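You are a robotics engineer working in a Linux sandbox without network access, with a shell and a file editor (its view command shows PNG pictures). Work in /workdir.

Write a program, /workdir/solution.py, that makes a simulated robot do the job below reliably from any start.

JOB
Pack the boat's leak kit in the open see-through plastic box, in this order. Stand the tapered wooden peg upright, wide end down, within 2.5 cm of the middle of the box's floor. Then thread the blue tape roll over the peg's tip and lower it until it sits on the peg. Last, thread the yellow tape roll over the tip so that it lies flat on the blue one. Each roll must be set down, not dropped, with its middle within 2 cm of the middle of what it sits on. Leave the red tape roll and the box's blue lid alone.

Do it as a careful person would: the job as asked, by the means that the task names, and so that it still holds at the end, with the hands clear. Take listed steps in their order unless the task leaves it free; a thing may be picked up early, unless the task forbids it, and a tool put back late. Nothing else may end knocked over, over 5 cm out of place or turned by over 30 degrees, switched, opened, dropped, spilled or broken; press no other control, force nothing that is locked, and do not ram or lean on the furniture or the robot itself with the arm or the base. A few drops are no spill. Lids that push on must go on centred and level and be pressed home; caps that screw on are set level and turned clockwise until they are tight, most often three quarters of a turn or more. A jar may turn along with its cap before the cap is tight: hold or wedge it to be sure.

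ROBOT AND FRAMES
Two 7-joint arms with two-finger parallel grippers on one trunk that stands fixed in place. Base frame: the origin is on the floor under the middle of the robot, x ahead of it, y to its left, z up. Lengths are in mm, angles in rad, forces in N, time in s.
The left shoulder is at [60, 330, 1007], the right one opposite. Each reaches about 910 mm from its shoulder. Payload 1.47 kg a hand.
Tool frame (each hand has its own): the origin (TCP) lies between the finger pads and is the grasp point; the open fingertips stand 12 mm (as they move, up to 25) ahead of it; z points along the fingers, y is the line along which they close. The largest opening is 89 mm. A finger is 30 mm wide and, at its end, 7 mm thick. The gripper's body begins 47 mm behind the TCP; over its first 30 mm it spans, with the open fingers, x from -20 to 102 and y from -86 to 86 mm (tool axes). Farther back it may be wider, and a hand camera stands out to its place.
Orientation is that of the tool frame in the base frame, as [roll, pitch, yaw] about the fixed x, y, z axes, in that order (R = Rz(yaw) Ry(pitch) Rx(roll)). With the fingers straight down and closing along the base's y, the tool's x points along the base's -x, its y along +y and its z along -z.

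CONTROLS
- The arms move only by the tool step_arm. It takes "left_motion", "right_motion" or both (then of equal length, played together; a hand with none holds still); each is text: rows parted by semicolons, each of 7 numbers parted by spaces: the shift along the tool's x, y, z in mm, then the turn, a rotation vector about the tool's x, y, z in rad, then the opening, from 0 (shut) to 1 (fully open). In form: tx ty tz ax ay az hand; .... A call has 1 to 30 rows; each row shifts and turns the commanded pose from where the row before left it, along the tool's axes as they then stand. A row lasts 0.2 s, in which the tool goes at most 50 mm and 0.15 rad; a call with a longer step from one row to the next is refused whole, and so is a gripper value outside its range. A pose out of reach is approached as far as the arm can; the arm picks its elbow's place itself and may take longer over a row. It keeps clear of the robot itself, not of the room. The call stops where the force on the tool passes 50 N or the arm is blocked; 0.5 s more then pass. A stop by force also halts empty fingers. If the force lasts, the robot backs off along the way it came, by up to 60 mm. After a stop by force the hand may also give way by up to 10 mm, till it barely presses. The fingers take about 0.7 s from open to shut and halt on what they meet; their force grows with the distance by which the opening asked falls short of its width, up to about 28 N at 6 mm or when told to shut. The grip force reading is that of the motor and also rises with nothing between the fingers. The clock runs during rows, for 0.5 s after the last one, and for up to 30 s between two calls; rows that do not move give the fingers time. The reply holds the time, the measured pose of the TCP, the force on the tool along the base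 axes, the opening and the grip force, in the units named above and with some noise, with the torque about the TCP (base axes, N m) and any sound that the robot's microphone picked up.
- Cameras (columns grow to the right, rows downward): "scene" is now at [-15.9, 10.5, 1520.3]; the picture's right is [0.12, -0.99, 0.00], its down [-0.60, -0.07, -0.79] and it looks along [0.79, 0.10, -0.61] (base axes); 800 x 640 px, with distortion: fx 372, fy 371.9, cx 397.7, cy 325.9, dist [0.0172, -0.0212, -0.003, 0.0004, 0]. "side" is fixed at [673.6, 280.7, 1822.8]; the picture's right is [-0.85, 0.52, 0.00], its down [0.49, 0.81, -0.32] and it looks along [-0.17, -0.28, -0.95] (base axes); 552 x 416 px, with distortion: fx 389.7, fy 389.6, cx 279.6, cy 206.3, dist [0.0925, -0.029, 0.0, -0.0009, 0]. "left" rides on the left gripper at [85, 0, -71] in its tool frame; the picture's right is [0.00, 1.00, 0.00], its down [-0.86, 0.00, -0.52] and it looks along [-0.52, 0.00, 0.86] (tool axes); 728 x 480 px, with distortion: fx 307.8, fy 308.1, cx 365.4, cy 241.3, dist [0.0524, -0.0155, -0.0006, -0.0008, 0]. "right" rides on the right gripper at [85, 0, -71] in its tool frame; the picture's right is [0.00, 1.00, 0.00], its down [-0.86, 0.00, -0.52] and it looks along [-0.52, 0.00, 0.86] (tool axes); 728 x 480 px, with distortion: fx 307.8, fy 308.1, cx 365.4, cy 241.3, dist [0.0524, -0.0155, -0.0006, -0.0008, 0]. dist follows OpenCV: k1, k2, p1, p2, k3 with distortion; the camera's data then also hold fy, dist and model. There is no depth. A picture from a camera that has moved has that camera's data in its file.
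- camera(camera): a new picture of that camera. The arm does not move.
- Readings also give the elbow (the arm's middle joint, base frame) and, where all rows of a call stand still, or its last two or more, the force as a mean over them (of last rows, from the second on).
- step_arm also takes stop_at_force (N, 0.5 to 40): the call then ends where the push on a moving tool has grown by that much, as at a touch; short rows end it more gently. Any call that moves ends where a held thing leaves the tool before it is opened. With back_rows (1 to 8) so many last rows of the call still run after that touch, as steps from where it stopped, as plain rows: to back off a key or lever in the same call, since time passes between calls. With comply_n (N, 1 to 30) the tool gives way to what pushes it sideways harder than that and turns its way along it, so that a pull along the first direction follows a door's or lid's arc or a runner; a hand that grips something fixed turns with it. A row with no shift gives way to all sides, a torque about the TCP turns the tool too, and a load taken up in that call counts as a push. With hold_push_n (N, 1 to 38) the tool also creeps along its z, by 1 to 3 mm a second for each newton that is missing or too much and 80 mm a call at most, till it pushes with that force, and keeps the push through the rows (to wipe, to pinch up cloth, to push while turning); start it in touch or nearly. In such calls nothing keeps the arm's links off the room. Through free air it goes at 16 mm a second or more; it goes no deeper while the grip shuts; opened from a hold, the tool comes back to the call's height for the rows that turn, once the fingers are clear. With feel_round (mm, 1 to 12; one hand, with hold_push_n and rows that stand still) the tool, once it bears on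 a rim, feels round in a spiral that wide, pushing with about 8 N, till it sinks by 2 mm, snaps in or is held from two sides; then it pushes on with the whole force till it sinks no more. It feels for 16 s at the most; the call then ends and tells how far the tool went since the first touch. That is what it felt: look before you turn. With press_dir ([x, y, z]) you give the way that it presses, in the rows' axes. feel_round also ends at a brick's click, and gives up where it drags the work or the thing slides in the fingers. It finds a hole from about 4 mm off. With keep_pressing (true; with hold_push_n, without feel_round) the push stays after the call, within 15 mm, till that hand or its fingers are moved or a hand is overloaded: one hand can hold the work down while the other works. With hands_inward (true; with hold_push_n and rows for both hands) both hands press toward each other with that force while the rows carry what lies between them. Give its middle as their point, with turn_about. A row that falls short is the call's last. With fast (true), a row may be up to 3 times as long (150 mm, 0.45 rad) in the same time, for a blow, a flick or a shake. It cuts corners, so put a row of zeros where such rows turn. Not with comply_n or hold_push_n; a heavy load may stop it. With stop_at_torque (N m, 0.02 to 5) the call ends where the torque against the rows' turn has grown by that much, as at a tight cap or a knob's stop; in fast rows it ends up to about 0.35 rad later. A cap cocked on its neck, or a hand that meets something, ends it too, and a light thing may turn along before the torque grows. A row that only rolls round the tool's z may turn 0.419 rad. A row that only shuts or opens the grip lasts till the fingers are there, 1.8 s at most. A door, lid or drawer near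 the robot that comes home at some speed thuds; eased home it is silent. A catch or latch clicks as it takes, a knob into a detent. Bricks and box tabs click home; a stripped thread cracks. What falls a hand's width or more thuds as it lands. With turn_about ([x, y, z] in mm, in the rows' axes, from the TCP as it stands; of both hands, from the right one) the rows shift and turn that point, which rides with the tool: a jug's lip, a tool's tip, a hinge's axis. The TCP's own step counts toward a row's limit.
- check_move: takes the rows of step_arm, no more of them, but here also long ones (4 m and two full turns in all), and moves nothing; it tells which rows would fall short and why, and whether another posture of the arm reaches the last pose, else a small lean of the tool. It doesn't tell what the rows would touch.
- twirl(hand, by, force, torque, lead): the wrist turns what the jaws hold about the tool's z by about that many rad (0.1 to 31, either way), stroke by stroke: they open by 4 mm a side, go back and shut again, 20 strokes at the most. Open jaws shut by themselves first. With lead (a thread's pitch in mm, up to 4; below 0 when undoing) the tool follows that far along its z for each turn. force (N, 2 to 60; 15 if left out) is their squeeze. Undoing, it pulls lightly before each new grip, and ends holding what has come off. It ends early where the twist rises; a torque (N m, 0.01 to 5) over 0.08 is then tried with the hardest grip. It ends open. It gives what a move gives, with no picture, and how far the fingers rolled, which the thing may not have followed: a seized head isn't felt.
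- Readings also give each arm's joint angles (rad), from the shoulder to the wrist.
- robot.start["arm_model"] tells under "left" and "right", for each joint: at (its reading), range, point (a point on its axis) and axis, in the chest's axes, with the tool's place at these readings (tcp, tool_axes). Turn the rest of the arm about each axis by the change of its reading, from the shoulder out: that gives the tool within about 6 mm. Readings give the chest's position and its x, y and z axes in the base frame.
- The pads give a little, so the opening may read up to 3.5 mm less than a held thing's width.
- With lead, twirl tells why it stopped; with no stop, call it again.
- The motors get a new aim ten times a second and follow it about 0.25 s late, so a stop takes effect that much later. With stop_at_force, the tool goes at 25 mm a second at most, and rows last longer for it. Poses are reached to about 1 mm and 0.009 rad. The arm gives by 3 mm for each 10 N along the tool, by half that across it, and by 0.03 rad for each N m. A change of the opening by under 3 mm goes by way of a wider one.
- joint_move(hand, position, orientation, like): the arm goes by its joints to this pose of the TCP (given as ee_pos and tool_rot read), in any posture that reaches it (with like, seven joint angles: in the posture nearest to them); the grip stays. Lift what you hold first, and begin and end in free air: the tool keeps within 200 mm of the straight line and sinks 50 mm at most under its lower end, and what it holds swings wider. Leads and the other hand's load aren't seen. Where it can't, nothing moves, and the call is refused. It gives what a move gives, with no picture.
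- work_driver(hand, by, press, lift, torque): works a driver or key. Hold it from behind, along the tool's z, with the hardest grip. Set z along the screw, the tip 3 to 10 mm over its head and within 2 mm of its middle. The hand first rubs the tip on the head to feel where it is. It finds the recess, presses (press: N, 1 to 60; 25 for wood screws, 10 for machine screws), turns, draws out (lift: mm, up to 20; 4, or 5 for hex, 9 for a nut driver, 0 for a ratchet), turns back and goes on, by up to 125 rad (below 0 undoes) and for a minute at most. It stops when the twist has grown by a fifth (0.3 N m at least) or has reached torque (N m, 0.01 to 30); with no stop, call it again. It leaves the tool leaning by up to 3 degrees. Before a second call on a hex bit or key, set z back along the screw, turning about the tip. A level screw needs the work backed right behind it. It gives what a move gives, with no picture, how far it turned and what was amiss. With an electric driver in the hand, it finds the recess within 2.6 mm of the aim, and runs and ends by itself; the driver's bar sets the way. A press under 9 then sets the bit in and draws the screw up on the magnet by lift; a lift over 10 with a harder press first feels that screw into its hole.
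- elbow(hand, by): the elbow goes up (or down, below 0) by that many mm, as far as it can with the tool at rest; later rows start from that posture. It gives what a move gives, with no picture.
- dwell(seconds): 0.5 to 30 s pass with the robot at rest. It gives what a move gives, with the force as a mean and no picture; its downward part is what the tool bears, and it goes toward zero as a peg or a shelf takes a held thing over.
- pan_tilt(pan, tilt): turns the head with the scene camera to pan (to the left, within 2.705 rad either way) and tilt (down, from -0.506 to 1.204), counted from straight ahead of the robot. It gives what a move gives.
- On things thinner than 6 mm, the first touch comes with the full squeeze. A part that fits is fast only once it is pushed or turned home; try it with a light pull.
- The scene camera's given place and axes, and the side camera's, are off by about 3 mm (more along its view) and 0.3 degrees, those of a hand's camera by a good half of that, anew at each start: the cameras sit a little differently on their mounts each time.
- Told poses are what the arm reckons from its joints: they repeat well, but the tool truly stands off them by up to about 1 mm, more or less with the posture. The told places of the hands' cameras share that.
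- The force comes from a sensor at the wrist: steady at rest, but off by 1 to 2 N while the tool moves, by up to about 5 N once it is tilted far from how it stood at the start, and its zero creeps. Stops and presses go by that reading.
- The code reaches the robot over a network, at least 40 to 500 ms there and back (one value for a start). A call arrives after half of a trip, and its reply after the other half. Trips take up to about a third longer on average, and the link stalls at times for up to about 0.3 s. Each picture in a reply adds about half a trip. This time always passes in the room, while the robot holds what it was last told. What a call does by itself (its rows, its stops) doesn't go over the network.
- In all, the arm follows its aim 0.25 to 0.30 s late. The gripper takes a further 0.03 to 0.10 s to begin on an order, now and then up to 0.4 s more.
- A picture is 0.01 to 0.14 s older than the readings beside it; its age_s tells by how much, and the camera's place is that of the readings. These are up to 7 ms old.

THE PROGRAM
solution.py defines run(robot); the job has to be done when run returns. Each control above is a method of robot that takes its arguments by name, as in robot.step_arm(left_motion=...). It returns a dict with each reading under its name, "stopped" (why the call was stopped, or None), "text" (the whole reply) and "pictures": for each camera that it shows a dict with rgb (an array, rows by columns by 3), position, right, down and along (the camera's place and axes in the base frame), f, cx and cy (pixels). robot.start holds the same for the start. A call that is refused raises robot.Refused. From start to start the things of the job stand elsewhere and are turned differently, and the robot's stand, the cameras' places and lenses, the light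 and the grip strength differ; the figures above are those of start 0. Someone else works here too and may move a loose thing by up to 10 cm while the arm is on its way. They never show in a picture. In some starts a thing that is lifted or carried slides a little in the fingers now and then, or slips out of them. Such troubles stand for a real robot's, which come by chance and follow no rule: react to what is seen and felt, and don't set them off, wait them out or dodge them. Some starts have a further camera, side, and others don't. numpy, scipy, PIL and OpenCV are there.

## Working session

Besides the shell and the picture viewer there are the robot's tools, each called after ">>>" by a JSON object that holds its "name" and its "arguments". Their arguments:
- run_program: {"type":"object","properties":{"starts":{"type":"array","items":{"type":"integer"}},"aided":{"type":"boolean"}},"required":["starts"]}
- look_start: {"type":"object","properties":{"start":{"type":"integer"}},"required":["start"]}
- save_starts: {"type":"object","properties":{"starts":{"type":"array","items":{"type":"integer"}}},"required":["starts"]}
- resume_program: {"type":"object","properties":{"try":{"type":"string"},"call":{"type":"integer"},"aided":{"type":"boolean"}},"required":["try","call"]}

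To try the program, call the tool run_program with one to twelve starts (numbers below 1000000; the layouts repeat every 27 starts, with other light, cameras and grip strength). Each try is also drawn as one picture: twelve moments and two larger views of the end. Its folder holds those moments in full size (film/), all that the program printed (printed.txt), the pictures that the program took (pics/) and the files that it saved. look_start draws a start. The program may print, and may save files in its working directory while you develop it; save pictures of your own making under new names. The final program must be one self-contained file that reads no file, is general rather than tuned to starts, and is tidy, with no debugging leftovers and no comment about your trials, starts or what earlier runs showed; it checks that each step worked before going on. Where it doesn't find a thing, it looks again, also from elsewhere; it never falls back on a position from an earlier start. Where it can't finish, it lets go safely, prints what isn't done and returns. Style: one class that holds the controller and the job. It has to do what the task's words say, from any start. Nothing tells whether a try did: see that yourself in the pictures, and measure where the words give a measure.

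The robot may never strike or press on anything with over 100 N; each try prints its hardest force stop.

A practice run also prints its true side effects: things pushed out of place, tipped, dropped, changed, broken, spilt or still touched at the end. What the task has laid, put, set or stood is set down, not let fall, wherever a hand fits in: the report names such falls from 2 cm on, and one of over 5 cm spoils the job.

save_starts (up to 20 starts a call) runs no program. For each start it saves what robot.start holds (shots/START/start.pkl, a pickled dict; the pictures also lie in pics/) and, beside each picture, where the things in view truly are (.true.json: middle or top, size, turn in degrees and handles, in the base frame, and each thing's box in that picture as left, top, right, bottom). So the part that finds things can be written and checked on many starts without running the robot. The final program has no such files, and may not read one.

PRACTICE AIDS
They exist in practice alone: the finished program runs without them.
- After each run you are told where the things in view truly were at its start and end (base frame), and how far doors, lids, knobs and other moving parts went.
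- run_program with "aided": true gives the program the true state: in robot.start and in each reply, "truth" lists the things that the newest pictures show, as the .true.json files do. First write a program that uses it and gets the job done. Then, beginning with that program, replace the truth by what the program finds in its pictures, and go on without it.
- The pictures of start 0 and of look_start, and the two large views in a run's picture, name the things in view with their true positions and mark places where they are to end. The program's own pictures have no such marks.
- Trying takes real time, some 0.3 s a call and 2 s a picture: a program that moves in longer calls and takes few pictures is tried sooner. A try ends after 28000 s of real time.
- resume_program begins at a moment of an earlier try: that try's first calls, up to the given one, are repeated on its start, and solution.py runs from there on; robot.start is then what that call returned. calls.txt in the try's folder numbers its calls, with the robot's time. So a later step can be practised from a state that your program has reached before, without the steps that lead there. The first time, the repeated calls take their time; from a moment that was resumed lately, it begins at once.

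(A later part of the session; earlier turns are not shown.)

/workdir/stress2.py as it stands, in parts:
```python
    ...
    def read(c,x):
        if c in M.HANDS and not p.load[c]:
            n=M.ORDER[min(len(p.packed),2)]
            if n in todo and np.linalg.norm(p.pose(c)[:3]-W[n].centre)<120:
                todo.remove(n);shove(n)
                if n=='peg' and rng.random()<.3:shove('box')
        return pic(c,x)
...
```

```bash
cd /workdir && cat main.py devtail.py > solution.py && cat devtail.py && python -c "import ast;ast.parse(open('solution.py').read())"
```

```text
# ======================= development wrapper (logging only)
import pickle, time, traceback
np.set_printoptions(precision=2, suppress=True, linewidth=220)
import builtins
TRACE = []
def print(*a):
    line = " ".join(map(str, a)); TRACE.append(line)
    if line.startswith(("Trying", "Stopping", "Not done", "Traceback")) and line not in TRACE[:-1]: builtins.print(line[:1500 if line.startswith("Trace") else 120])
class Proxy:
    def __init__(s, robot):
        s.r = robot; s.start = robot.start; s.Refused = robot.Refused; s.log = [("start", {}, robot.start)]; s.p = None
    def __getattr__(s, name):
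        def call(**k):
            rep = getattr(s.r, name)(**k); s.log.append((name, k, rep)); n = len(s.log) - 1
            if name == "camera":
                print(f"  #{n} camera {k['camera']}")
                s.log[-1][1]["memory"] = pickle.dumps((s.p.state if s.p.state is not s.start else None, s.p.origin, s.p.axes, s.p.opening, s.p.load, s.p.things, s.p.packed))
            elif name == "step_arm":
                h = [x for x in k if x.endswith("_motion")][0].split("_")[0]; old = s.p.state; s.p.state = rep
                po = s.p.pose(h); s.p.state = old
                print(f"  #{n} t{rep['t']:.0f} {h[0]} {k[h+'_motion'].count(';')+1}r {po[:3].round(1)} {np.degrees(po[3:]).round()} F{rep[h+'_ft_force']} op{rep[h+'_opening']} g{rep[h+'_grip_force']} {k.get('stop_at_force') or ''} {(rep['stopped'] or '')[:70]} {rep.get('sound') or rep.get('sounds') or ''}")
            return rep
        return call
def show(x):
    if isinstance(x, Record) and hasattr(x, "centre"): return f"<{x.name} {x.centre.round(1)} {x.axis.round(2)} m{getattr(x,'match',0):.2f} p{getattr(x,'purity',0):.2f}>"
    if isinstance(x, Record) and hasattr(x, "grasp"): return f"<plan {x.hand} {x.grasp} {show(x.stopover)}>"
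    if isinstance(x, Record) or len(str(x)) > 300 or "..." in str(x): return "<>"
    return str(x).replace("\n", "")
def traced(name):
    f = getattr(Packer, name)
    def g(s, *a, **k):
        t = time.process_time(); r = f(s, *a, **k)
        extra = show(s.held(a[0])) + show(s.load[a[0]]) if name == "hold" else f"{s.origin} {s.axes[1,0]:.4f}" if name[:5] == "match" else show(s.things[s.packed[-1]]) if name in ("see_stack", "inspect") and s.packed else ""
        print(f"{name}({', '.join(show(x) for x in a)}) -> {show(r)} {extra} [{time.process_time()-t:.1f}s]"); return r
    setattr(Packer, name, g)
for n in ("match_kitchen", "match_corner", "detect", "hold", "see_stack", "plan", "route", "lower", "inspect", "placing"):
    if hasattr(Packer, n): traced(n)
def run(robot):
    r = Proxy(robot); r.p = p = Packer(r)
    try: p.run()
    except Exception: TRACE.append(traceback.format_exc()); builtins.print("CRASH", traceback.format_exc()[-150:])
    print("frame", p.origin, p.axes[:, 0])
    open("trace.txt", "w").write("\n".join(TRACE))
    pickle.dump(r.log, open("log.pkl", "wb"))
```

>>> {"name": "run_program", "arguments": {"starts": [3250,3251,3258,3248,3261,3253,3255,3266,3257,3243]}}

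```text
start 3250: the program ran to its end; ended at 316 s after 156 calls; force stops 0; side effects: none; picture: runs/017_start3250/film.png
truly, at the start (base frame, mm): softwood bung middle [698.0, -83.0, 947.0], turned -31.0 degrees; blue box top [643.0, -285.0, 914.0], turned 179.0 degrees; insulating tape roll middle [748.0, 254.0, 919.0], turned 73.0 degrees; insulating tape roll middle [846.0, 244.0, 919.0], turned -75.0 degrees; upper basket key middle [736.0, -165.0, 1180.0], slid to -0.0 (shut 0.0, open 3.0); lower basket key middle [736.0, -165.0, 1070.0], slid to -0.0 (shut 0.0, open 3.0); insulating tape roll middle [630.0, 250.0, 919.0], turned -90.0 degrees; air fryer heat dial middle [724.0, -165.0, 985.0], turned to 140.0 degrees (shut 0.0, open 210.0); food box middle [643.0, -285.0, 944.0], turned 179.0 degrees; upper air fryer drawer middle [810.0, -28.0, 1179.0], slid to 0.0 (shut 0.0, open 220.0)
truly, at the end (base frame, mm): softwood bung middle [642.0, -288.0, 951.0], turned -134.0 degrees; blue box top [643.0, -285.0, 914.0], turned 179.0 degrees; insulating tape roll middle [643.0, -288.0, 961.0], turned -63.0 degrees; insulating tape roll middle [644.0, -286.0, 979.0], turned -174.0 degrees; insulating tape roll middle [630.0, 250.0, 919.0], turned -90.0 degrees; food box middle [643.0, -285.0, 944.0], turned 179.0 degrees; upper basket key middle [736.0, -165.0, 1180.0], slid to -0.0 (shut 0.0, open 3.0); lower basket key middle [736.0, -165.0, 1070.0], slid to -0.0 (shut 0.0, open 3.0); air fryer heat dial middle [724.0, -165.0, 985.0], turned to 140.0 degrees (shut 0.0, open 210.0); lid middle [700.0, 430.0, 915.0], turned -90.0 degrees; microwave door middle [658.0, -594.0, 1222.0], turned to 0.0 degrees (shut 0.0,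 open 100.0)
truly, parts that move: upper basket key slides from 0 (shut) to 3 (open) mm: -0 at the start, -0 to -0 on the way, -0 at the end; lower basket key slides from 0 (shut) to 3 (open) mm: -0 at the start, -0 to -0 on the way, -0 at the end; air fryer heat dial turns from 0 (shut) to 210 (open) degrees: 140 at the start, 140 to 140 on the way, 140 at the end; upper air fryer drawer slides from 0 (shut) to 220 (open) mm: 0 at the start, 0 to 0 on the way, 0 at the end; microwave door turns from 0 (shut) to 100 (open) degrees: 0 at the start, 0 to 0 on the way, 0 at the end; lower air fryer drawer slides from 0 (shut) to 220 (open) mm: 0 at the start, 0 to 0 on the way, 0 at the end; microwave turntable turns from 0 (shut) to 90 (open) degrees: 0 at the start, 0 to 0 on the way, 0 at the end; mug cupboard door turns from 0 (shut) to 100 (open) degrees: 0 at the start, 0 to 0 on the way, 0 at the end
Trying again: the hand has no room to set the yellow down

start 3251: the program ran to its end; ended at 172 s after 83 calls; force stops 0; side effects: none; picture: runs/017_start3251/film.png
truly, at the start (base frame, mm): softwood bung middle [705.0, -80.0, 947.0], turned 176.0 degrees; blue box top [645.0, -240.0, 914.0], turned -90.0 degrees; insulating tape roll middle [645.0, 120.0, 919.0], turned -115.0 degrees; insulating tape roll middle [802.0, 191.0, 919.0], turned -24.0 degrees; upper basket key middle [736.0, -165.0, 1180.0], slid to -0.0 (shut 0.0, open 3.0); lower basket key middle [736.0, -165.0, 1070.0], slid to -0.0 (shut 0.0, open 3.0); insulating tape roll middle [630.0, 250.0, 919.0], turned -90.0 degrees; food box middle [645.0, -240.0, 944.0], turned -90.0 degrees
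truly, at the end (base frame, mm): softwood bung middle [647.0, -240.0, 951.0], turned 146.0 degrees; blue box top [645.0, -240.0, 914.0], turned -90.0 degrees; insulating tape roll middle [647.0, -240.0, 961.0], turned -157.0 degrees; insulating tape roll middle [646.0, -239.0, 979.0], turned -73.0 degrees; insulating tape roll middle [630.0, 250.0, 919.0], turned -90.0 degrees; food box middle [645.0, -240.0, 944.0], turned -90.0 degrees; upper basket key middle [736.0, -165.0, 1180.0], slid to -0.0 (shut 0.0, open 3.0); lower basket key middle [736.0, -165.0, 1070.0], slid to -0.0 (shut 0.0, open 3.0); air fryer heat dial middle [724.0, -165.0, 985.0], turned to 140.0 degrees (shut 0.0, open 210.0); lid middle [700.0, 430.0, 915.0], turned -90.0 degrees; microwave door middle [658.0, -594.0, 1222.0], turned to 0.0 degrees (shut 0.0, open 100.0)
truly, parts that move: upper basket key slides from 0 (shut) to 3 (open) mm: -0 at the start, -0 to -0 on the way, -0 at the end; lower basket key slides from 0 (shut) to 3 (open) mm: -0 at the start, -0 to -0 on the way, -0 at the end; air fryer heat dial turns from 0 (shut) to 210 (open) degrees: 140 at the start, 140 to 140 on the way, 140 at the end; microwave door turns from 0 (shut) to 100 (open) degrees: 0 at the start, 0 to 0 on the way, 0 at the end; upper air fryer drawer slides from 0 (shut) to 220 (open) mm: 0 at the start, 0 to 0 on the way, 0 at the end; lower air fryer drawer slides from 0 (shut) to 220 (open) mm: 0 at the start, 0 to 0 on the way, 0 at the end; dry goods drawer slides from 0 (shut) to 450 (open) mm: 0 at the start, 0 to 0 on the way, 0 at the end

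start 3258: the program ran to its end; ended at 159 s after 73 calls; force stops 0; side effects: none; picture: runs/017_start3258/film.png
truly, at the start (base frame, mm): softwood bung middle [739.0, -162.0, 947.0], turned -164.0 degrees; blue box top [622.0, -100.0, 914.0], turned -93.0 degrees; insulating tape roll middle [673.0, 113.0, 919.0], turned 31.0 degrees; insulating tape roll middle [726.0, 272.0, 919.0], turned -7.0 degrees; microwave stop button middle [642.0, -717.0, 1120.0], slid to -0.0 (shut 0.0, open 2.0); microwave door middle [658.0, -494.0, 1222.0], turned to 0.0 degrees (shut 0.0, open 100.0); microwave start button middle [642.0, -761.0, 1120.0], slid to -0.0 (shut 0.0, open 2.0); mug cupboard door middle [594.0, -550.0, 874.0], turned to 0.0 degrees (shut 0.0, open 100.0); insulating tape roll middle [630.0, 350.0, 919.0], turned -90.0 degrees; upper basket key middle [736.0, -65.0, 1180.0], slid to -0.0 (shut 0.0, open 3.0)
truly, at the end (base frame, mm): softwood bung middle [625.0, -100.0, 951.0], turned -164.0 degrees; blue box top [622.0, -100.0, 914.0], turned -93.0 degrees; insulating tape roll middle [625.0, -100.0, 961.0], turned 48.0 degrees; insulating tape roll middle [625.0, -101.0, 979.0], turned -27.0 degrees; insulating tape roll middle [630.0, 350.0, 919.0], turned -90.0 degrees; food box middle [622.0, -100.0, 944.0], turned -93.0 degrees; upper basket key middle [736.0, -65.0, 1180.0], slid to -0.0 (shut 0.0, open 3.0); microwave door middle [658.0, -494.0, 1222.0], turned to 0.0 degrees (shut 0.0, open 100.0); lower basket key middle [736.0, -65.0, 1070.0], slid to -0.0 (shut 0.0, open 3.0); air fryer heat dial middle [724.0, -65.0, 985.0], turned to 140.0 degrees (shut 0.0, open 210.0); lid middle [700.0, 530.0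, 915.0], turned -90.0 degrees
truly, parts that move: microwave stop button slides from 0 (shut) to 2 (open) mm: -0 at the start, -0 to -0 on the way, -0 at the end; microwave door turns from 0 (shut) to 100 (open) degrees: 0 at the start, 0 to 0 on the way, 0 at the end; microwave start button slides from 0 (shut) to 2 (open) mm: -0 at the start, -0 to -0 on the way, -0 at the end; mug cupboard door turns from 0 (shut) to 100 (open) degrees: 0 at the start, 0 to 0 on the way, 0 at the end; upper basket key slides from 0 (shut) to 3 (open) mm: -0 at the start, -0 to -0 on the way, -0 at the end; lower basket key slides from 0 (shut) to 3 (open) mm: -0 at the start, -0 to -0 on the way, -0 at the end; air fryer heat dial turns from 0 (shut) to 210 (open) degrees: 140 at the start, 140 to 140 on the way, 140 at the end; upper air fryer drawer slides from 0 (shut) to 220 (open) mm: 0 at the start, 0 to 0 on the way, 0 at the end

start 3248: the program ran to its end; ended at 153 s after 70 calls; force stops 0; side effects: none; picture: runs/017_start3248/film.png
truly, at the start (base frame, mm): softwood bung middle [477.0, -368.0, 947.0], turned 143.0 degrees; blue box top [401.0, -497.0, 914.0], turned -122.0 degrees; insulating tape roll middle [757.0, -343.0, 919.0], turned 108.0 degrees; insulating tape roll middle [645.0, -254.0, 919.0], turned -123.0 degrees; upper basket key middle [475.0, -566.0, 1180.0], slid to -0.0 (shut 0.0, open 3.0); lower basket key middle [475.0, -566.0, 1070.0], slid to -0.0 (shut 0.0, open 3.0); food box middle [401.0, -497.0, 944.0], turned -122.0 degrees; air fryer heat dial middle [466.0, -558.0, 985.0], turned to 140.0 degrees (shut 0.0, open 210.0); upper air fryer drawer middle [624.0, -522.0, 1179.0], slid to 0.0 (shut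 0.0, open 220.0); lower air fryer drawer middle [624.0, -522.0, 995.0], slid to 0.0 (shut 0.0, open 220.0); insulating tape roll middle [693.0, -198.0, 919.0], turned -135.0 degrees; potato middle [603.0, -617.0, 1327.0], turned -105.0 degrees; air fryer middle [677.0, -620.0, 1102.0], turned -135.0 degrees; terracotta dish middle [667.0, -610.0, 1312.0], turned -135.0 degrees
truly, at the end (base frame, mm): softwood bung middle [400.0, -495.0, 951.0], turned 145.0 degrees; blue box top [401.0, -497.0, 914.0], turned -122.0 degrees; insulating tape roll middle [400.0, -495.0, 961.0], turned 110.0 degrees; insulating tape roll middle [402.0, -494.0, 979.0], turned 146.0 degrees; microwave door middle [116.0, -815.0, 1222.0], turned to 0.0 degrees (shut 0.0, open 100.0); mug cupboard door middle [31.0, -809.0, 874.0], turned to 0.0 degrees (shut 0.0, open 100.0); microwave turntable middle [238.0, -948.0, 1119.0], turned to 0.0 degrees (shut 0.0, open 90.0)
truly, parts that move: upper basket key slides from 0 (shut) to 3 (open) mm: -0 at the start, -0 to -0 on the way, -0 at the end; lower basket key slides from 0 (shut) to 3 (open) mm: -0 at the start, -0 to -0 on the way, -0 at the end; air fryer heat dial turns from 0 (shut) to 210 (open) degrees: 140 at the start, 140 to 140 on the way, 140 at the end; upper air fryer drawer slides from 0 (shut) to 220 (open) mm: 0 at the start, 0 to 0 on the way, 0 at the end; lower air fryer drawer slides from 0 (shut) to 220 (open) mm: 0 at the start, 0 to 0 on the way, 0 at the end; microwave door turns from 0 (shut) to 100 (open) degrees: 0 at the start, 0 to 0 on the way, 0 at the end; mug cupboard door turns from 0 (shut) to 100 (open) degrees: 0 at the start, 0 to 0 on the way, 0 at the end; microwave turntable turns from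 0 (shut) to 90 (open) degrees: 0 at the start, 0 to 0 on the way, 0 at the end

start 3261: the program ran to its end; ended at 187 s after 90 calls; force stops 0; side effects: none; picture: runs/017_start3261/film.png
truly, at the start (base frame, mm): softwood bung middle [720.0, 261.0, 947.0], turned 23.0 degrees; blue box top [873.0, -102.0, 914.0], turned -45.0 degrees; insulating tape roll middle [709.0, 53.0, 919.0], turned -67.0 degrees; insulating tape roll middle [636.0, 279.0, 919.0], turned -146.0 degrees; insulating tape roll middle [516.0, 234.0, 919.0], turned -45.0 degrees; lid middle [438.0, 410.0, 915.0], turned -45.0 degrees
truly, at the end (base frame, mm): softwood bung middle [868.0, -99.0, 951.0], turned 43.0 degrees; blue box top [873.0, -102.0, 914.0], turned -45.0 degrees; insulating tape roll middle [868.0, -99.0, 961.0], turned -57.0 degrees; insulating tape roll middle [868.0, -99.0, 979.0], turned -168.0 degrees; lid middle [438.0, 410.0, 915.0], turned -45.0 degrees; flat cheese box middle [587.0, 700.0, 1134.0], turned -40.0 degrees; flat cheese box middle [580.0, 707.0, 1105.0], turned -45.0 degrees; bread bin lid middle [555.0, 711.0, 1066.0], turned -45.0 degrees; insulating tape roll middle [516.0, 234.0, 919.0], turned -45.0 degrees; bread bin middle [565.0, 721.0, 978.0], turned -45.0 degrees; slate board middle [558.0, 714.0, 913.0], turned -45.0 degrees
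truly, parts that move: lower basket key slides from 0 (shut) to 3 (open) mm: -0 at the start, -0 to -0 on the way, -0 at the end; upper basket key slides from 0 (shut) to 3 (open) mm: -0 at the start, -0 to -0 on the way, -0 at the end; air fryer heat dial turns from 0 (shut) to 210 (open) degrees: 140 at the start, 140 to 140 on the way, 140 at the end; upper air fryer drawer slides from 0 (shut) to 220 (open) mm: 0 at the start, 0 to 0 on the way, 0 at the end; lower air fryer drawer slides from 0 (shut) to 220 (open) mm: 0 at the start, 0 to 0 on the way, 0 at the end; dry goods drawer slides from 0 (shut) to 450 (open) mm: 0 at the start, 0 to 0 on the way, 0 at the end

start 3253: the program ran to its end; ended at 263 s after 120 calls; force stops 0; side effects: none; picture: runs/017_start3253/film.png
truly, at the start (base frame, mm): softwood bung middle [602.0, 11.0, 947.0], turned -99.0 degrees; blue box top [645.0, -140.0, 914.0], turned -90.0 degrees; insulating tape roll middle [681.0, 149.0, 919.0], turned 96.0 degrees; insulating tape roll middle [756.0, 233.0, 919.0], turned 133.0 degrees; upper basket key middle [736.0, -65.0, 1180.0], slid to -0.0 (shut 0.0, open 3.0); food box middle [645.0, -140.0, 944.0], turned -90.0 degrees; lower basket key middle [736.0, -65.0, 1070.0], slid to -0.0 (shut 0.0, open 3.0); insulating tape roll middle [630.0, 350.0, 919.0], turned -90.0 degrees; air fryer heat dial middle [724.0, -65.0, 985.0], turned to 140.0 degrees (shut 0.0, open 210.0)
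truly, at the end (base frame, mm): softwood bung middle [645.0, -137.0, 951.0], turned -84.0 degrees; blue box top [645.0, -140.0, 914.0], turned -90.0 degrees; insulating tape roll middle [645.0, -137.0, 961.0], turned 107.0 degrees; insulating tape roll middle [645.0, -138.0, 979.0], turned 157.0 degrees; insulating tape roll middle [630.0, 350.0, 919.0], turned -90.0 degrees; food box middle [645.0, -140.0, 944.0], turned -90.0 degrees; upper basket key middle [736.0, -65.0, 1180.0], slid to -0.0 (shut 0.0, open 3.0); lower basket key middle [736.0, -65.0, 1070.0], slid to -0.0 (shut 0.0, open 3.0); microwave door middle [658.0, -494.0, 1222.0], turned to 0.0 degrees (shut 0.0, open 100.0); air fryer heat dial middle [724.0, -65.0, 985.0], turned to 140.0 degrees (shut 0.0, open 210.0); lid middle [700.0, 530.0, 915.0], turned -90.0 degrees
truly, parts that move: upper basket key slides from 0 (shut) to 3 (open) mm: -0 at the start, -0 to -0 on the way, -0 at the end; lower basket key slides from 0 (shut) to 3 (open) mm: -0 at the start, -0 to -0 on the way, -0 at the end; air fryer heat dial turns from 0 (shut) to 210 (open) degrees: 140 at the start, 140 to 140 on the way, 140 at the end; microwave door turns from 0 (shut) to 100 (open) degrees: 0 at the start, 0 to 0 on the way, 0 at the end; upper air fryer drawer slides from 0 (shut) to 220 (open) mm: 0 at the start, 0 to 0 on the way, 0 at the end; lower air fryer drawer slides from 0 (shut) to 220 (open) mm: 0 at the start, 0 to 0 on the way, 0 at the end; mug cupboard door turns from 0 (shut) to 100 (open) degrees: 0 at the start, 0 to 0 on the way, 0 at the end; dry goods drawer slides from 0 (shut) to 450 (open) mm: 0 at the start, 0 to 0 on the way, 0 at the end
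Trying again: the peg is not between the fingers

start 3255: the program ran to its end; ended at 269 s after 118 calls; force stops 0; side effects: none; picture: runs/017_start3255/film.png
truly, at the start (base frame, mm): softwood bung middle [769.0, 269.0, 947.0], turned 22.0 degrees; blue box top [645.0, -140.0, 914.0], turned -90.0 degrees; insulating tape roll middle [670.0, 47.0, 919.0], turned -36.0 degrees; insulating tape roll middle [791.0, 368.0, 919.0], turned -50.0 degrees; food box middle [645.0, -140.0, 944.0], turned -90.0 degrees; upper basket key middle [736.0, -65.0, 1180.0], slid to -0.0 (shut 0.0, open 3.0); lower basket key middle [736.0, -65.0, 1070.0], slid to -0.0 (shut 0.0, open 3.0); air fryer heat dial middle [724.0, -65.0, 985.0], turned to 140.0 degrees (shut 0.0, open 210.0); insulating tape roll middle [630.0, 350.0, 919.0], turned -90.0 degrees
truly, at the end (base frame, mm): softwood bung middle [647.0, -138.0, 951.0], turned 21.0 degrees; blue box top [645.0, -140.0, 914.0], turned -90.0 degrees; insulating tape roll middle [647.0, -138.0, 961.0], turned -37.0 degrees; insulating tape roll middle [647.0, -138.0, 979.0], turned -72.0 degrees; insulating tape roll middle [630.0, 350.0, 919.0], turned -90.0 degrees; food box middle [645.0, -140.0, 944.0], turned -90.0 degrees; upper basket key middle [736.0, -65.0, 1180.0], slid to -0.0 (shut 0.0, open 3.0); microwave door middle [658.0, -494.0, 1222.0], turned to 0.0 degrees (shut 0.0, open 100.0); lower basket key middle [736.0, -65.0, 1070.0], slid to -0.0 (shut 0.0, open 3.0); air fryer heat dial middle [724.0, -65.0, 985.0], turned to 140.0 degrees (shut 0.0, open 210.0); lid middle [700.0, 530.0, 915.0], turned -90.0 degrees
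truly, parts that move: upper basket key slides from 0 (shut) to 3 (open) mm: -0 at the start, -0 to -0 on the way, -0 at the end; lower basket key slides from 0 (shut) to 3 (open) mm: -0 at the start, -0 to -0 on the way, -0 at the end; air fryer heat dial turns from 0 (shut) to 210 (open) degrees: 140 at the start, 140 to 140 on the way, 140 at the end; microwave door turns from 0 (shut) to 100 (open) degrees: 0 at the start, 0 to 0 on the way, 0 at the end; upper air fryer drawer slides from 0 (shut) to 220 (open) mm: 0 at the start, 0 to 0 on the way, 0 at the end; lower air fryer drawer slides from 0 (shut) to 220 (open) mm: 0 at the start, 0 to 0 on the way, 0 at the end; dry goods drawer slides from 0 (shut) to 450 (open) mm: 0 at the start, 0 to 0 on the way, 0 at the end; mug cupboard door turns from 0 (shut) to 100 (open) degrees: 0 at the start, 0 to 0 on the way, 0 at the end
Trying again: the blue is not between the fingers

start 3266: the program ran to its end; ended at 186 s after 84 calls; force stops 0; side effects: none; picture: runs/017_start3266/film.png
truly, at the start (base frame, mm): softwood bung middle [688.0, -107.0, 947.0], turned -168.0 degrees; blue box top [695.0, -240.0, 914.0], turned -90.0 degrees; insulating tape roll middle [656.0, 36.0, 919.0], turned 82.0 degrees; insulating tape roll middle [842.0, 216.0, 919.0], turned -104.0 degrees; food box middle [695.0, -240.0, 944.0], turned -90.0 degrees; insulating tape roll middle [680.0, 250.0, 919.0], turned -90.0 degrees; upper basket key middle [786.0, -165.0, 1180.0], slid to -0.0 (shut 0.0, open 3.0)
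truly, at the end (base frame, mm): softwood bung middle [696.0, -237.0, 951.0], turned 112.0 degrees; blue box top [695.0, -240.0, 914.0], turned -90.0 degrees; insulating tape roll middle [696.0, -237.0, 961.0], turned 42.0 degrees; insulating tape roll middle [695.0, -238.0, 979.0], turned -156.0 degrees; insulating tape roll middle [680.0, 250.0, 919.0], turned -90.0 degrees; food box middle [695.0, -240.0, 944.0], turned -90.0 degrees; microwave door middle [708.0, -594.0, 1222.0], turned to 0.0 degrees (shut 0.0, open 100.0); upper basket key middle [786.0, -165.0, 1180.0], slid to -0.0 (shut 0.0, open 3.0); lid middle [750.0, 430.0, 915.0], turned -90.0 degrees; lower basket key middle [786.0, -165.0, 1070.0], slid to -0.0 (shut 0.0, open 3.0)
truly, parts that move: upper basket key slides from 0 (shut) to 3 (open) mm: -0 at the start, -0 to -0 on the way, -0 at the end; microwave door turns from 0 (shut) to 100 (open) degrees: 0 at the start, 0 to 0 on the way, 0 at the end; lower basket key slides from 0 (shut) to 3 (open) mm: -0 at the start, -0 to -0 on the way, -0 at the end; air fryer heat dial turns from 0 (shut) to 210 (open) degrees: 140 at the start, 140 to 140 on the way, 140 at the end; upper air fryer drawer slides from 0 (shut) to 220 (open) mm: 0 at the start, 0 to 0 on the way, 0 at the end; lower air fryer drawer slides from 0 (shut) to 220 (open) mm: 0 at the start, 0 to 0 on the way, 0 at the end; mug cupboard door turns from 0 (shut) to 100 (open) degrees: 0 at the start, 0 to 0 on the way, 0 at the end; dry goods drawer slides from 0 (shut) to 450 (open) mm: 0 at the start, 0 to 0 on the way, 0 at the end

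start 3257: the program ran to its end; ended at 174 s after 85 calls; force stops 0; side effects: none; picture: runs/017_start3257/film.png
truly, at the start (base frame, mm): softwood bung middle [713.0, -2.0, 947.0], turned -20.0 degrees; blue box top [695.0, -240.0, 914.0], turned -90.0 degrees; insulating tape roll middle [711.0, -69.0, 919.0], turned -84.0 degrees; insulating tape roll middle [867.0, 229.0, 919.0], turned 166.0 degrees; insulating tape roll middle [680.0, 250.0, 919.0], turned -90.0 degrees; upper basket key middle [786.0, -165.0, 1180.0], slid to -0.0 (shut 0.0, open 3.0)
truly, at the end (base frame, mm): softwood bung middle [699.0, -240.0, 951.0], turned 20.0 degrees; blue box top [695.0, -240.0, 914.0], turned -90.0 degrees; insulating tape roll middle [699.0, -240.0, 961.0], turned -74.0 degrees; insulating tape roll middle [700.0, -239.0, 979.0], turned 114.0 degrees; insulating tape roll middle [680.0, 250.0, 919.0], turned -90.0 degrees; food box middle [695.0, -240.0, 944.0], turned -90.0 degrees; microwave door middle [708.0, -594.0, 1222.0], turned to 0.0 degrees (shut 0.0, open 100.0); upper basket key middle [786.0, -165.0, 1180.0], slid to -0.0 (shut 0.0, open 3.0); lid middle [750.0, 430.0, 915.0], turned -90.0 degrees; lower basket key middle [786.0, -165.0, 1070.0], slid to -0.0 (shut 0.0, open 3.0)
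truly, parts that move: upper basket key slides from 0 (shut) to 3 (open) mm: -0 at the start, -0 to -0 on the way, -0 at the end; microwave door turns from 0 (shut) to 100 (open) degrees: 0 at the start, 0 to 0 on the way, 0 at the end; lower basket key slides from 0 (shut) to 3 (open) mm: -0 at the start, -0 to -0 on the way, -0 at the end; air fryer heat dial turns from 0 (shut) to 210 (open) degrees: 140 at the start, 140 to 140 on the way, 140 at the end; upper air fryer drawer slides from 0 (shut) to 220 (open) mm: 0 at the start, 0 to 0 on the way, 0 at the end; lower air fryer drawer slides from 0 (shut) to 220 (open) mm: 0 at the start, 0 to 0 on the way, 0 at the end; mug cupboard door turns from 0 (shut) to 100 (open) degrees: 0 at the start, 0 to 0 on the way, 0 at the end; dry goods drawer slides from 0 (shut) to 450 (open) mm: 0 at the start, 0 to 0 on the way, 0 at the end

start 3243: the program ran to its end; ended at 164 s after 68 calls; force stops 0; side effects: none; picture: runs/017_start3243/film.png
truly, at the start (base frame, mm): softwood bung middle [642.0, 47.0, 947.0], turned -61.0 degrees; blue box top [636.0, -125.0, 914.0], turned -81.0 degrees; insulating tape roll middle [728.0, 302.0, 919.0], turned 27.0 degrees; insulating tape roll middle [714.0, 199.0, 919.0], turned 55.0 degrees; upper basket key middle [736.0, -115.0, 1180.0], slid to -0.0 (shut 0.0, open 3.0); food box middle [636.0, -125.0, 944.0], turned -81.0 degrees; lower basket key middle [736.0, -115.0, 1070.0], slid to -0.0 (shut 0.0, open 3.0); insulating tape roll middle [630.0, 300.0, 919.0], turned -90.0 degrees; air fryer heat dial middle [724.0, -115.0, 985.0], turned to 140.0 degrees (shut 0.0, open 210.0)
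truly, at the end (base frame, mm): softwood bung middle [641.0, -125.0, 951.0], turned -31.0 degrees; blue box top [636.0, -125.0, 914.0], turned -81.0 degrees; insulating tape roll middle [641.0, -125.0, 961.0], turned 33.0 degrees; insulating tape roll middle [642.0, -123.0, 979.0], turned 45.0 degrees; insulating tape roll middle [630.0, 300.0, 919.0], turned -90.0 degrees; food box middle [636.0, -125.0, 944.0], turned -81.0 degrees; upper basket key middle [736.0, -115.0, 1180.0], slid to -0.0 (shut 0.0, open 3.0); lower basket key middle [736.0, -115.0, 1070.0], slid to -0.0 (shut 0.0, open 3.0); microwave door middle [658.0, -544.0, 1222.0], turned to 0.0 degrees (shut 0.0, open 100.0); air fryer heat dial middle [724.0, -115.0, 985.0], turned to 140.0 degrees (shut 0.0, open 210.0); lid middle [700.0, 480.0, 915.0], turned -90.0 degrees
truly, parts that move: upper basket key slides from 0 (shut) to 3 (open) mm: -0 at the start, -0 to -0 on the way, -0 at the end; lower basket key slides from 0 (shut) to 3 (open) mm: -0 at the start, -0 to -0 on the way, -0 at the end; air fryer heat dial turns from 0 (shut) to 210 (open) degrees: 140 at the start, 140 to 140 on the way, 140 at the end; microwave door turns from 0 (shut) to 100 (open) degrees: 0 at the start, 0 to 0 on the way, 0 at the end; upper air fryer drawer slides from 0 (shut) to 220 (open) mm: 0 at the start, 0 to 0 on the way, 0 at the end; lower air fryer drawer slides from 0 (shut) to 220 (open) mm: 0 at the start, 0 to 0 on the way, 0 at the end; dry goods drawer slides from 0 (shut) to 450 (open) mm: 0 at the start, 0 to 0 on the way, 0 at the end
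```

```bash
cd /workdir && for s in 3253 3255; do echo == $s; grep -n -B14 -A10 "Trying" runs/017_start$s/trace.txt | cut -c1-190 | grep -v "detect(<>, \(lid\|red\|box\)"; done; cat tr.py
```

```text
== 3253
43-plan(peg) -> <plan right [126.74 236.01  65.52  -0.21   0.61  -0.  ] None>  [5.8s]
44-route(right, [ 87.47 244.36 122.86  -0.21   0.61  -0.  ]) -> [array([ 87.47, 244.36, 122.86,  -0.21,   0.61,  -0.  ])]  [0.0s]
45-  #11 t37 r 3r [ 88.3 243.  123.7] [-12.  35.  -0.] F[-0.3, -0.5, 0.1] op42.9 g0.0   
46-  #12 camera right
49-detect(<>, peg) -> <peg [134.  235.1  37.5] [0. 0. 1.] m0.88 p1.00>  [0.2s]
50-detect(<>, blue) -> None  [0.1s]
51-detect(<>, yellow) -> None  [0.0s]
53-  #13 t40 r 5r [ 98.  243.5 105.4] [-12.  35.   0.] F[-0.4, -0.5, 0.4] op42.9 g0.1 6.0  
54-  #14 t44 r 13r [125.4 236.1  64.3] [-12.  35.   0.] F[-0.6, -0.5, 0.4] op42.9 g0.0 6.0  
55-  #15 camera right
56-  #16 t46 r 6r [ 86.2 246.  123.8] [-12.  35.   0.] F[-0.6, -0.1, 0.4] op42.9 g0.0   
57:Trying again: the peg is not between the fingers
58-route(right, [-203.46   27.53  227.1     0.35    0.      0.  ]) -> [array([-203.46,   27.53,  227.1 ,    0.35,    0.  ,    0.  ])]  [0.0s]
59-  #17 t49 r 12r [-203.2   27.1  227.8] [20.  0. -0.] F[0.0, -0.2, 0.6] op42.9 g0.1   
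60-  #19 camera scene
63-detect(<>, peg) -> <peg [122.7 235.9  37.5] [0. 0. 1.] m0.76 p1.00>  [0.0s]
64-detect(<>, blue) -> <blue [109.1 396.9   9. ] [0. 0. 1.] m0.70 p0.92>  [0.1s]
65-detect(<>, yellow) -> <yellow [178.4 479.9   9. ] [0. 0. 1.] m0.74 p0.98>  [0.1s]
67-route(right, [-40.  330.  210.    0.    0.9   0. ]) -> [array([-40. , 330. , 210. ,   0. ,   0.9,   0. ])]  [0.0s]
--
76-plan(peg) -> <plan right [126.13 235.15  65.52  -0.21   0.61  -0.  ] None>  [5.1s]
77-route(right, [ 86.85 243.5  122.86  -0.21   0.61  -0.  ]) -> [array([ 86.85, 243.5 , 122.86,  -0.21,   0.61,  -0.  ])]  [0.0s]
78-  #22 t61 r 6r [ 87.3 243.2 122.5] [-12.  35.   0.] F[-0.3, -0.5, 0.6] op42.9 g0.1   
79-  #23 camera right
82-detect(<>, peg) -> <peg [134.4 234.9  37.5] [0. 0. 1.] m0.87 p1.00>  [0.2s]
83-detect(<>, blue) -> <blue [116.9 396.8   9. ] [0. 0. 1.] m0.22 p0.30>  [0.1s]
84-detect(<>, yellow) -> None  [0.0s]
86-  #24 t64 r 5r [ 99.  243.2 105.7] [-12.  35.   0.] F[0.0, -0.3, 0.1] op42.9 g0.1 6.0  
87-  #25 t67 r 13r [126.  235.6  65.9] [-12.  35.  -0.] F[-0.4, -0.1, 0.3] op42.9 g0.2 6.0  
88-  #26 camera right
89-  #27 t69 r 6r [ 85.9 245.  121.9] [-12.  35.  -0.] F[-0.1, -0.4, 0.2] op42.9 g0.1   
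90:Trying again: the peg is not between the fingers
91-route(right, [-203.46   27.53  227.1     0.35    0.      0.  ]) -> [array([-203.46,   27.53,  227.1 ,    0.35,    0.  ,    0.  ])]  [0.0s]
92-  #28 t72 r 12r [-203.1   26.9  225.9] [20.  0.  0.] F[-0.1, -0.3, 0.2] op42.9 g0.1   
93-  #30 camera scene
96-detect(<>, peg) -> <peg [122.7 236.4  37.5] [0. 0. 1.] m0.77 p1.00>  [0.0s]
97-detect(<>, blue) -> <blue [109.2 396.5   9. ] [0. 0. 1.] m0.73 p0.95>  [0.1s]
98-detect(<>, yellow) -> <yellow [178.6 479.7   9. ] [0. 0. 1.] m0.73 p0.99>  [0.1s]
100-route(right, [-40.  330.  210.    0.    0.9   0. ]) -> [[-191.     88.95  226.14    0.22    0.12    0.  ] [-129.69  161.17  240.3     0.14    0.28    0.  ] [ -80.72  247.94  251.22    0.
--
109-plan(peg) -> <plan right [125.86 234.74  65.52  -0.21   0.61  -0.  ] None>  [5.8s]
110-route(right, [ 86.59 243.09 122.86  -0.21   0.61  -0.  ]) -> [array([ 86.59, 243.09, 122.86,  -0.21,   0.61,  -0.  ])]  [0.0s]
111-  #33 t87 r 6r [ 86.9 242.  123.8] [-12.  35.  -0.] F[-0.3, -0.1, 0.6] op42.9 g0.1   
112-  #34 camera right
115-detect(<>, peg) -> <peg [134.2 234.8  37.5] [0. 0. 1.] m0.87 p1.00>  [0.1s]
116-detect(<>, blue) -> <blue [117.  396.8   9. ] [0. 0. 1.] m0.21 p0.29>  [0.1s]
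117-detect(<>, yellow) -> None  [0.0s]
119-  #35 t90 r 5r [ 99.4 242.4 105.8] [-12.  35.  -0.] F[-0.3, -0.6, 0.4] op42.9 g0.1 6.0  
120-  #36 t93 r 13r [124.5 236.6  65.9] [-12.  35.   0.] F[-0.2, -0.3, 0.3] op42.9 g0.0 6.0  
121-  #37 camera right
122-  #38 t95 r 6r [ 87.  244.8 122.1] [-12.  35.   0.] F[-0.1, -0.1, 0.1] op42.9 g0.1   
123:Trying again: the peg is not between the fingers
124-route(right, [-203.46   27.53  227.1     0.35    0.      0.  ]) -> [array([-203.46,   27.53,  227.1 ,    0.35,    0.  ,    0.  ])]  [0.0s]
125-  #39 t98 r 12r [-203.2   27.9  227.8] [20.  0.  0.] F[-0.1, 0.0, -0.2] op42.9 g0.2   
126-  #41 camera scene
129-detect(<>, peg) -> <peg [122.7 236.1  37.5] [0. 0. 1.] m0.77 p1.00>  [0.0s]
130-detect(<>, blue) -> <blue [109.3 396.4   9. ] [0. 0. 1.] m0.73 p0.96>  [0.1s]
131-detect(<>, yellow) -> <yellow [179.3 479.9   9. ] [0. 0. 1.] m0.73 p0.99>  [0.1s]
133-route(right, [-40.  330.  210.    0.    0.9   0. ]) -> [[-163.53   76.16  218.38    0.53    0.22    0.  ] [ -58.36  205.76  242.25    0.32    0.36    0.  ] [ -38.72  242.05  219.58    0.
== 3255
111-detect(<>, yellow) -> None  [0.0s]
113-route(right, [ 31.31 416.    93.55   0.82   0.7   -0.  ]) -> [array([ 31.31, 416.  ,  93.55,   0.82,   0.7 ,  -0.  ])]  [0.0s]
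114-  #49 t121 r 2r [ 31.4 415.8  93.1] [47. 40.  0.] F[-0.2, 0.4, 0.0] op70.0 g0.0   
115-  #50 camera right
118-detect(<>, blue) -> <blue [ 67.1 454.3   9. ] [0. 0. 1.] m0.86 p1.00>  [0.0s]
119-detect(<>, yellow) -> None  [0.0s]
121-  #51 t124 r 5r [ 40.6 426.2  76.8] [46. 40.  0.] F[0.4, 0.8, -0.4] op70.0 g0.0 6.0  
122-  #52 t127 r 13r [ 62.4 448.5  39.8] [47. 40. -1.] F[0.0, 0.7, -0.3] op70.0 g0.1 6.0  
123-  #53 camera right
124-  #54 t130 r 6r [ 30.7 416.7  93.7] [47. 40.  0.] F[0.2, 0.9, -0.5] op70.0 g0.0   
125:Trying again: the blue is not between the fingers
126-route(right, [  9.96 107.05 150.     0.     0.9    0.  ]) -> [array([  9.96, 107.05, 150.  ,   0.  ,   0.9 ,   0.  ])]  [0.0s]
127-  #55 t133 r 11r [  9.5 106.2 150.3] [-0. 52.  0.] F[0.2, 0.4, -0.6] op70.0 g0.0   
128-  #56 camera right
130-see_stack(<>, ['peg']) -> True <peg [ 83.8 109.9  41.5] [0. 0. 1.] m0.00 p0.00> [0.0s]
133-detect(<>, blue) -> <blue [ 44.6 371.3   9. ] [0. 0. 1.] m0.78 p0.99>  [0.0s]
134-detect(<>, yellow) -> None  [0.0s]
from data import *
import sys
run,s=int(sys.argv[1]),int(sys.argv[2]);L=load(run,s);prev=layout(s);ns=list(map(int,sys.argv[3:]));ims=[]
for n in cams(L):
    p,v=restore(L,n) if n in ns else (M.Record(**dict(zip('st origin axes opening load things packed'.split(),pickle.loads(L[n][1]['memory'])))),None)
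    T=true_things(L[n][2],s,p,prev)
    if n in ns:
        print(n,L[n][1]['camera'],[f"{k} {t.centre.round(1)} t{t.tilt}" for k,t in T.items() if k not in('lid','red')])
        im=bgr(L,n)
        for h in M.HANDS:
            if p.load[h]:draw(im,v,p.held(h),(0,0,255))
        for t in p.things.values():draw(im,v,t)
        ims.append(im)
k=len(ns);mont(ims,'viz/a.png',2 if k<=6 else 3,1 if k<=4 else .75,ns)
```

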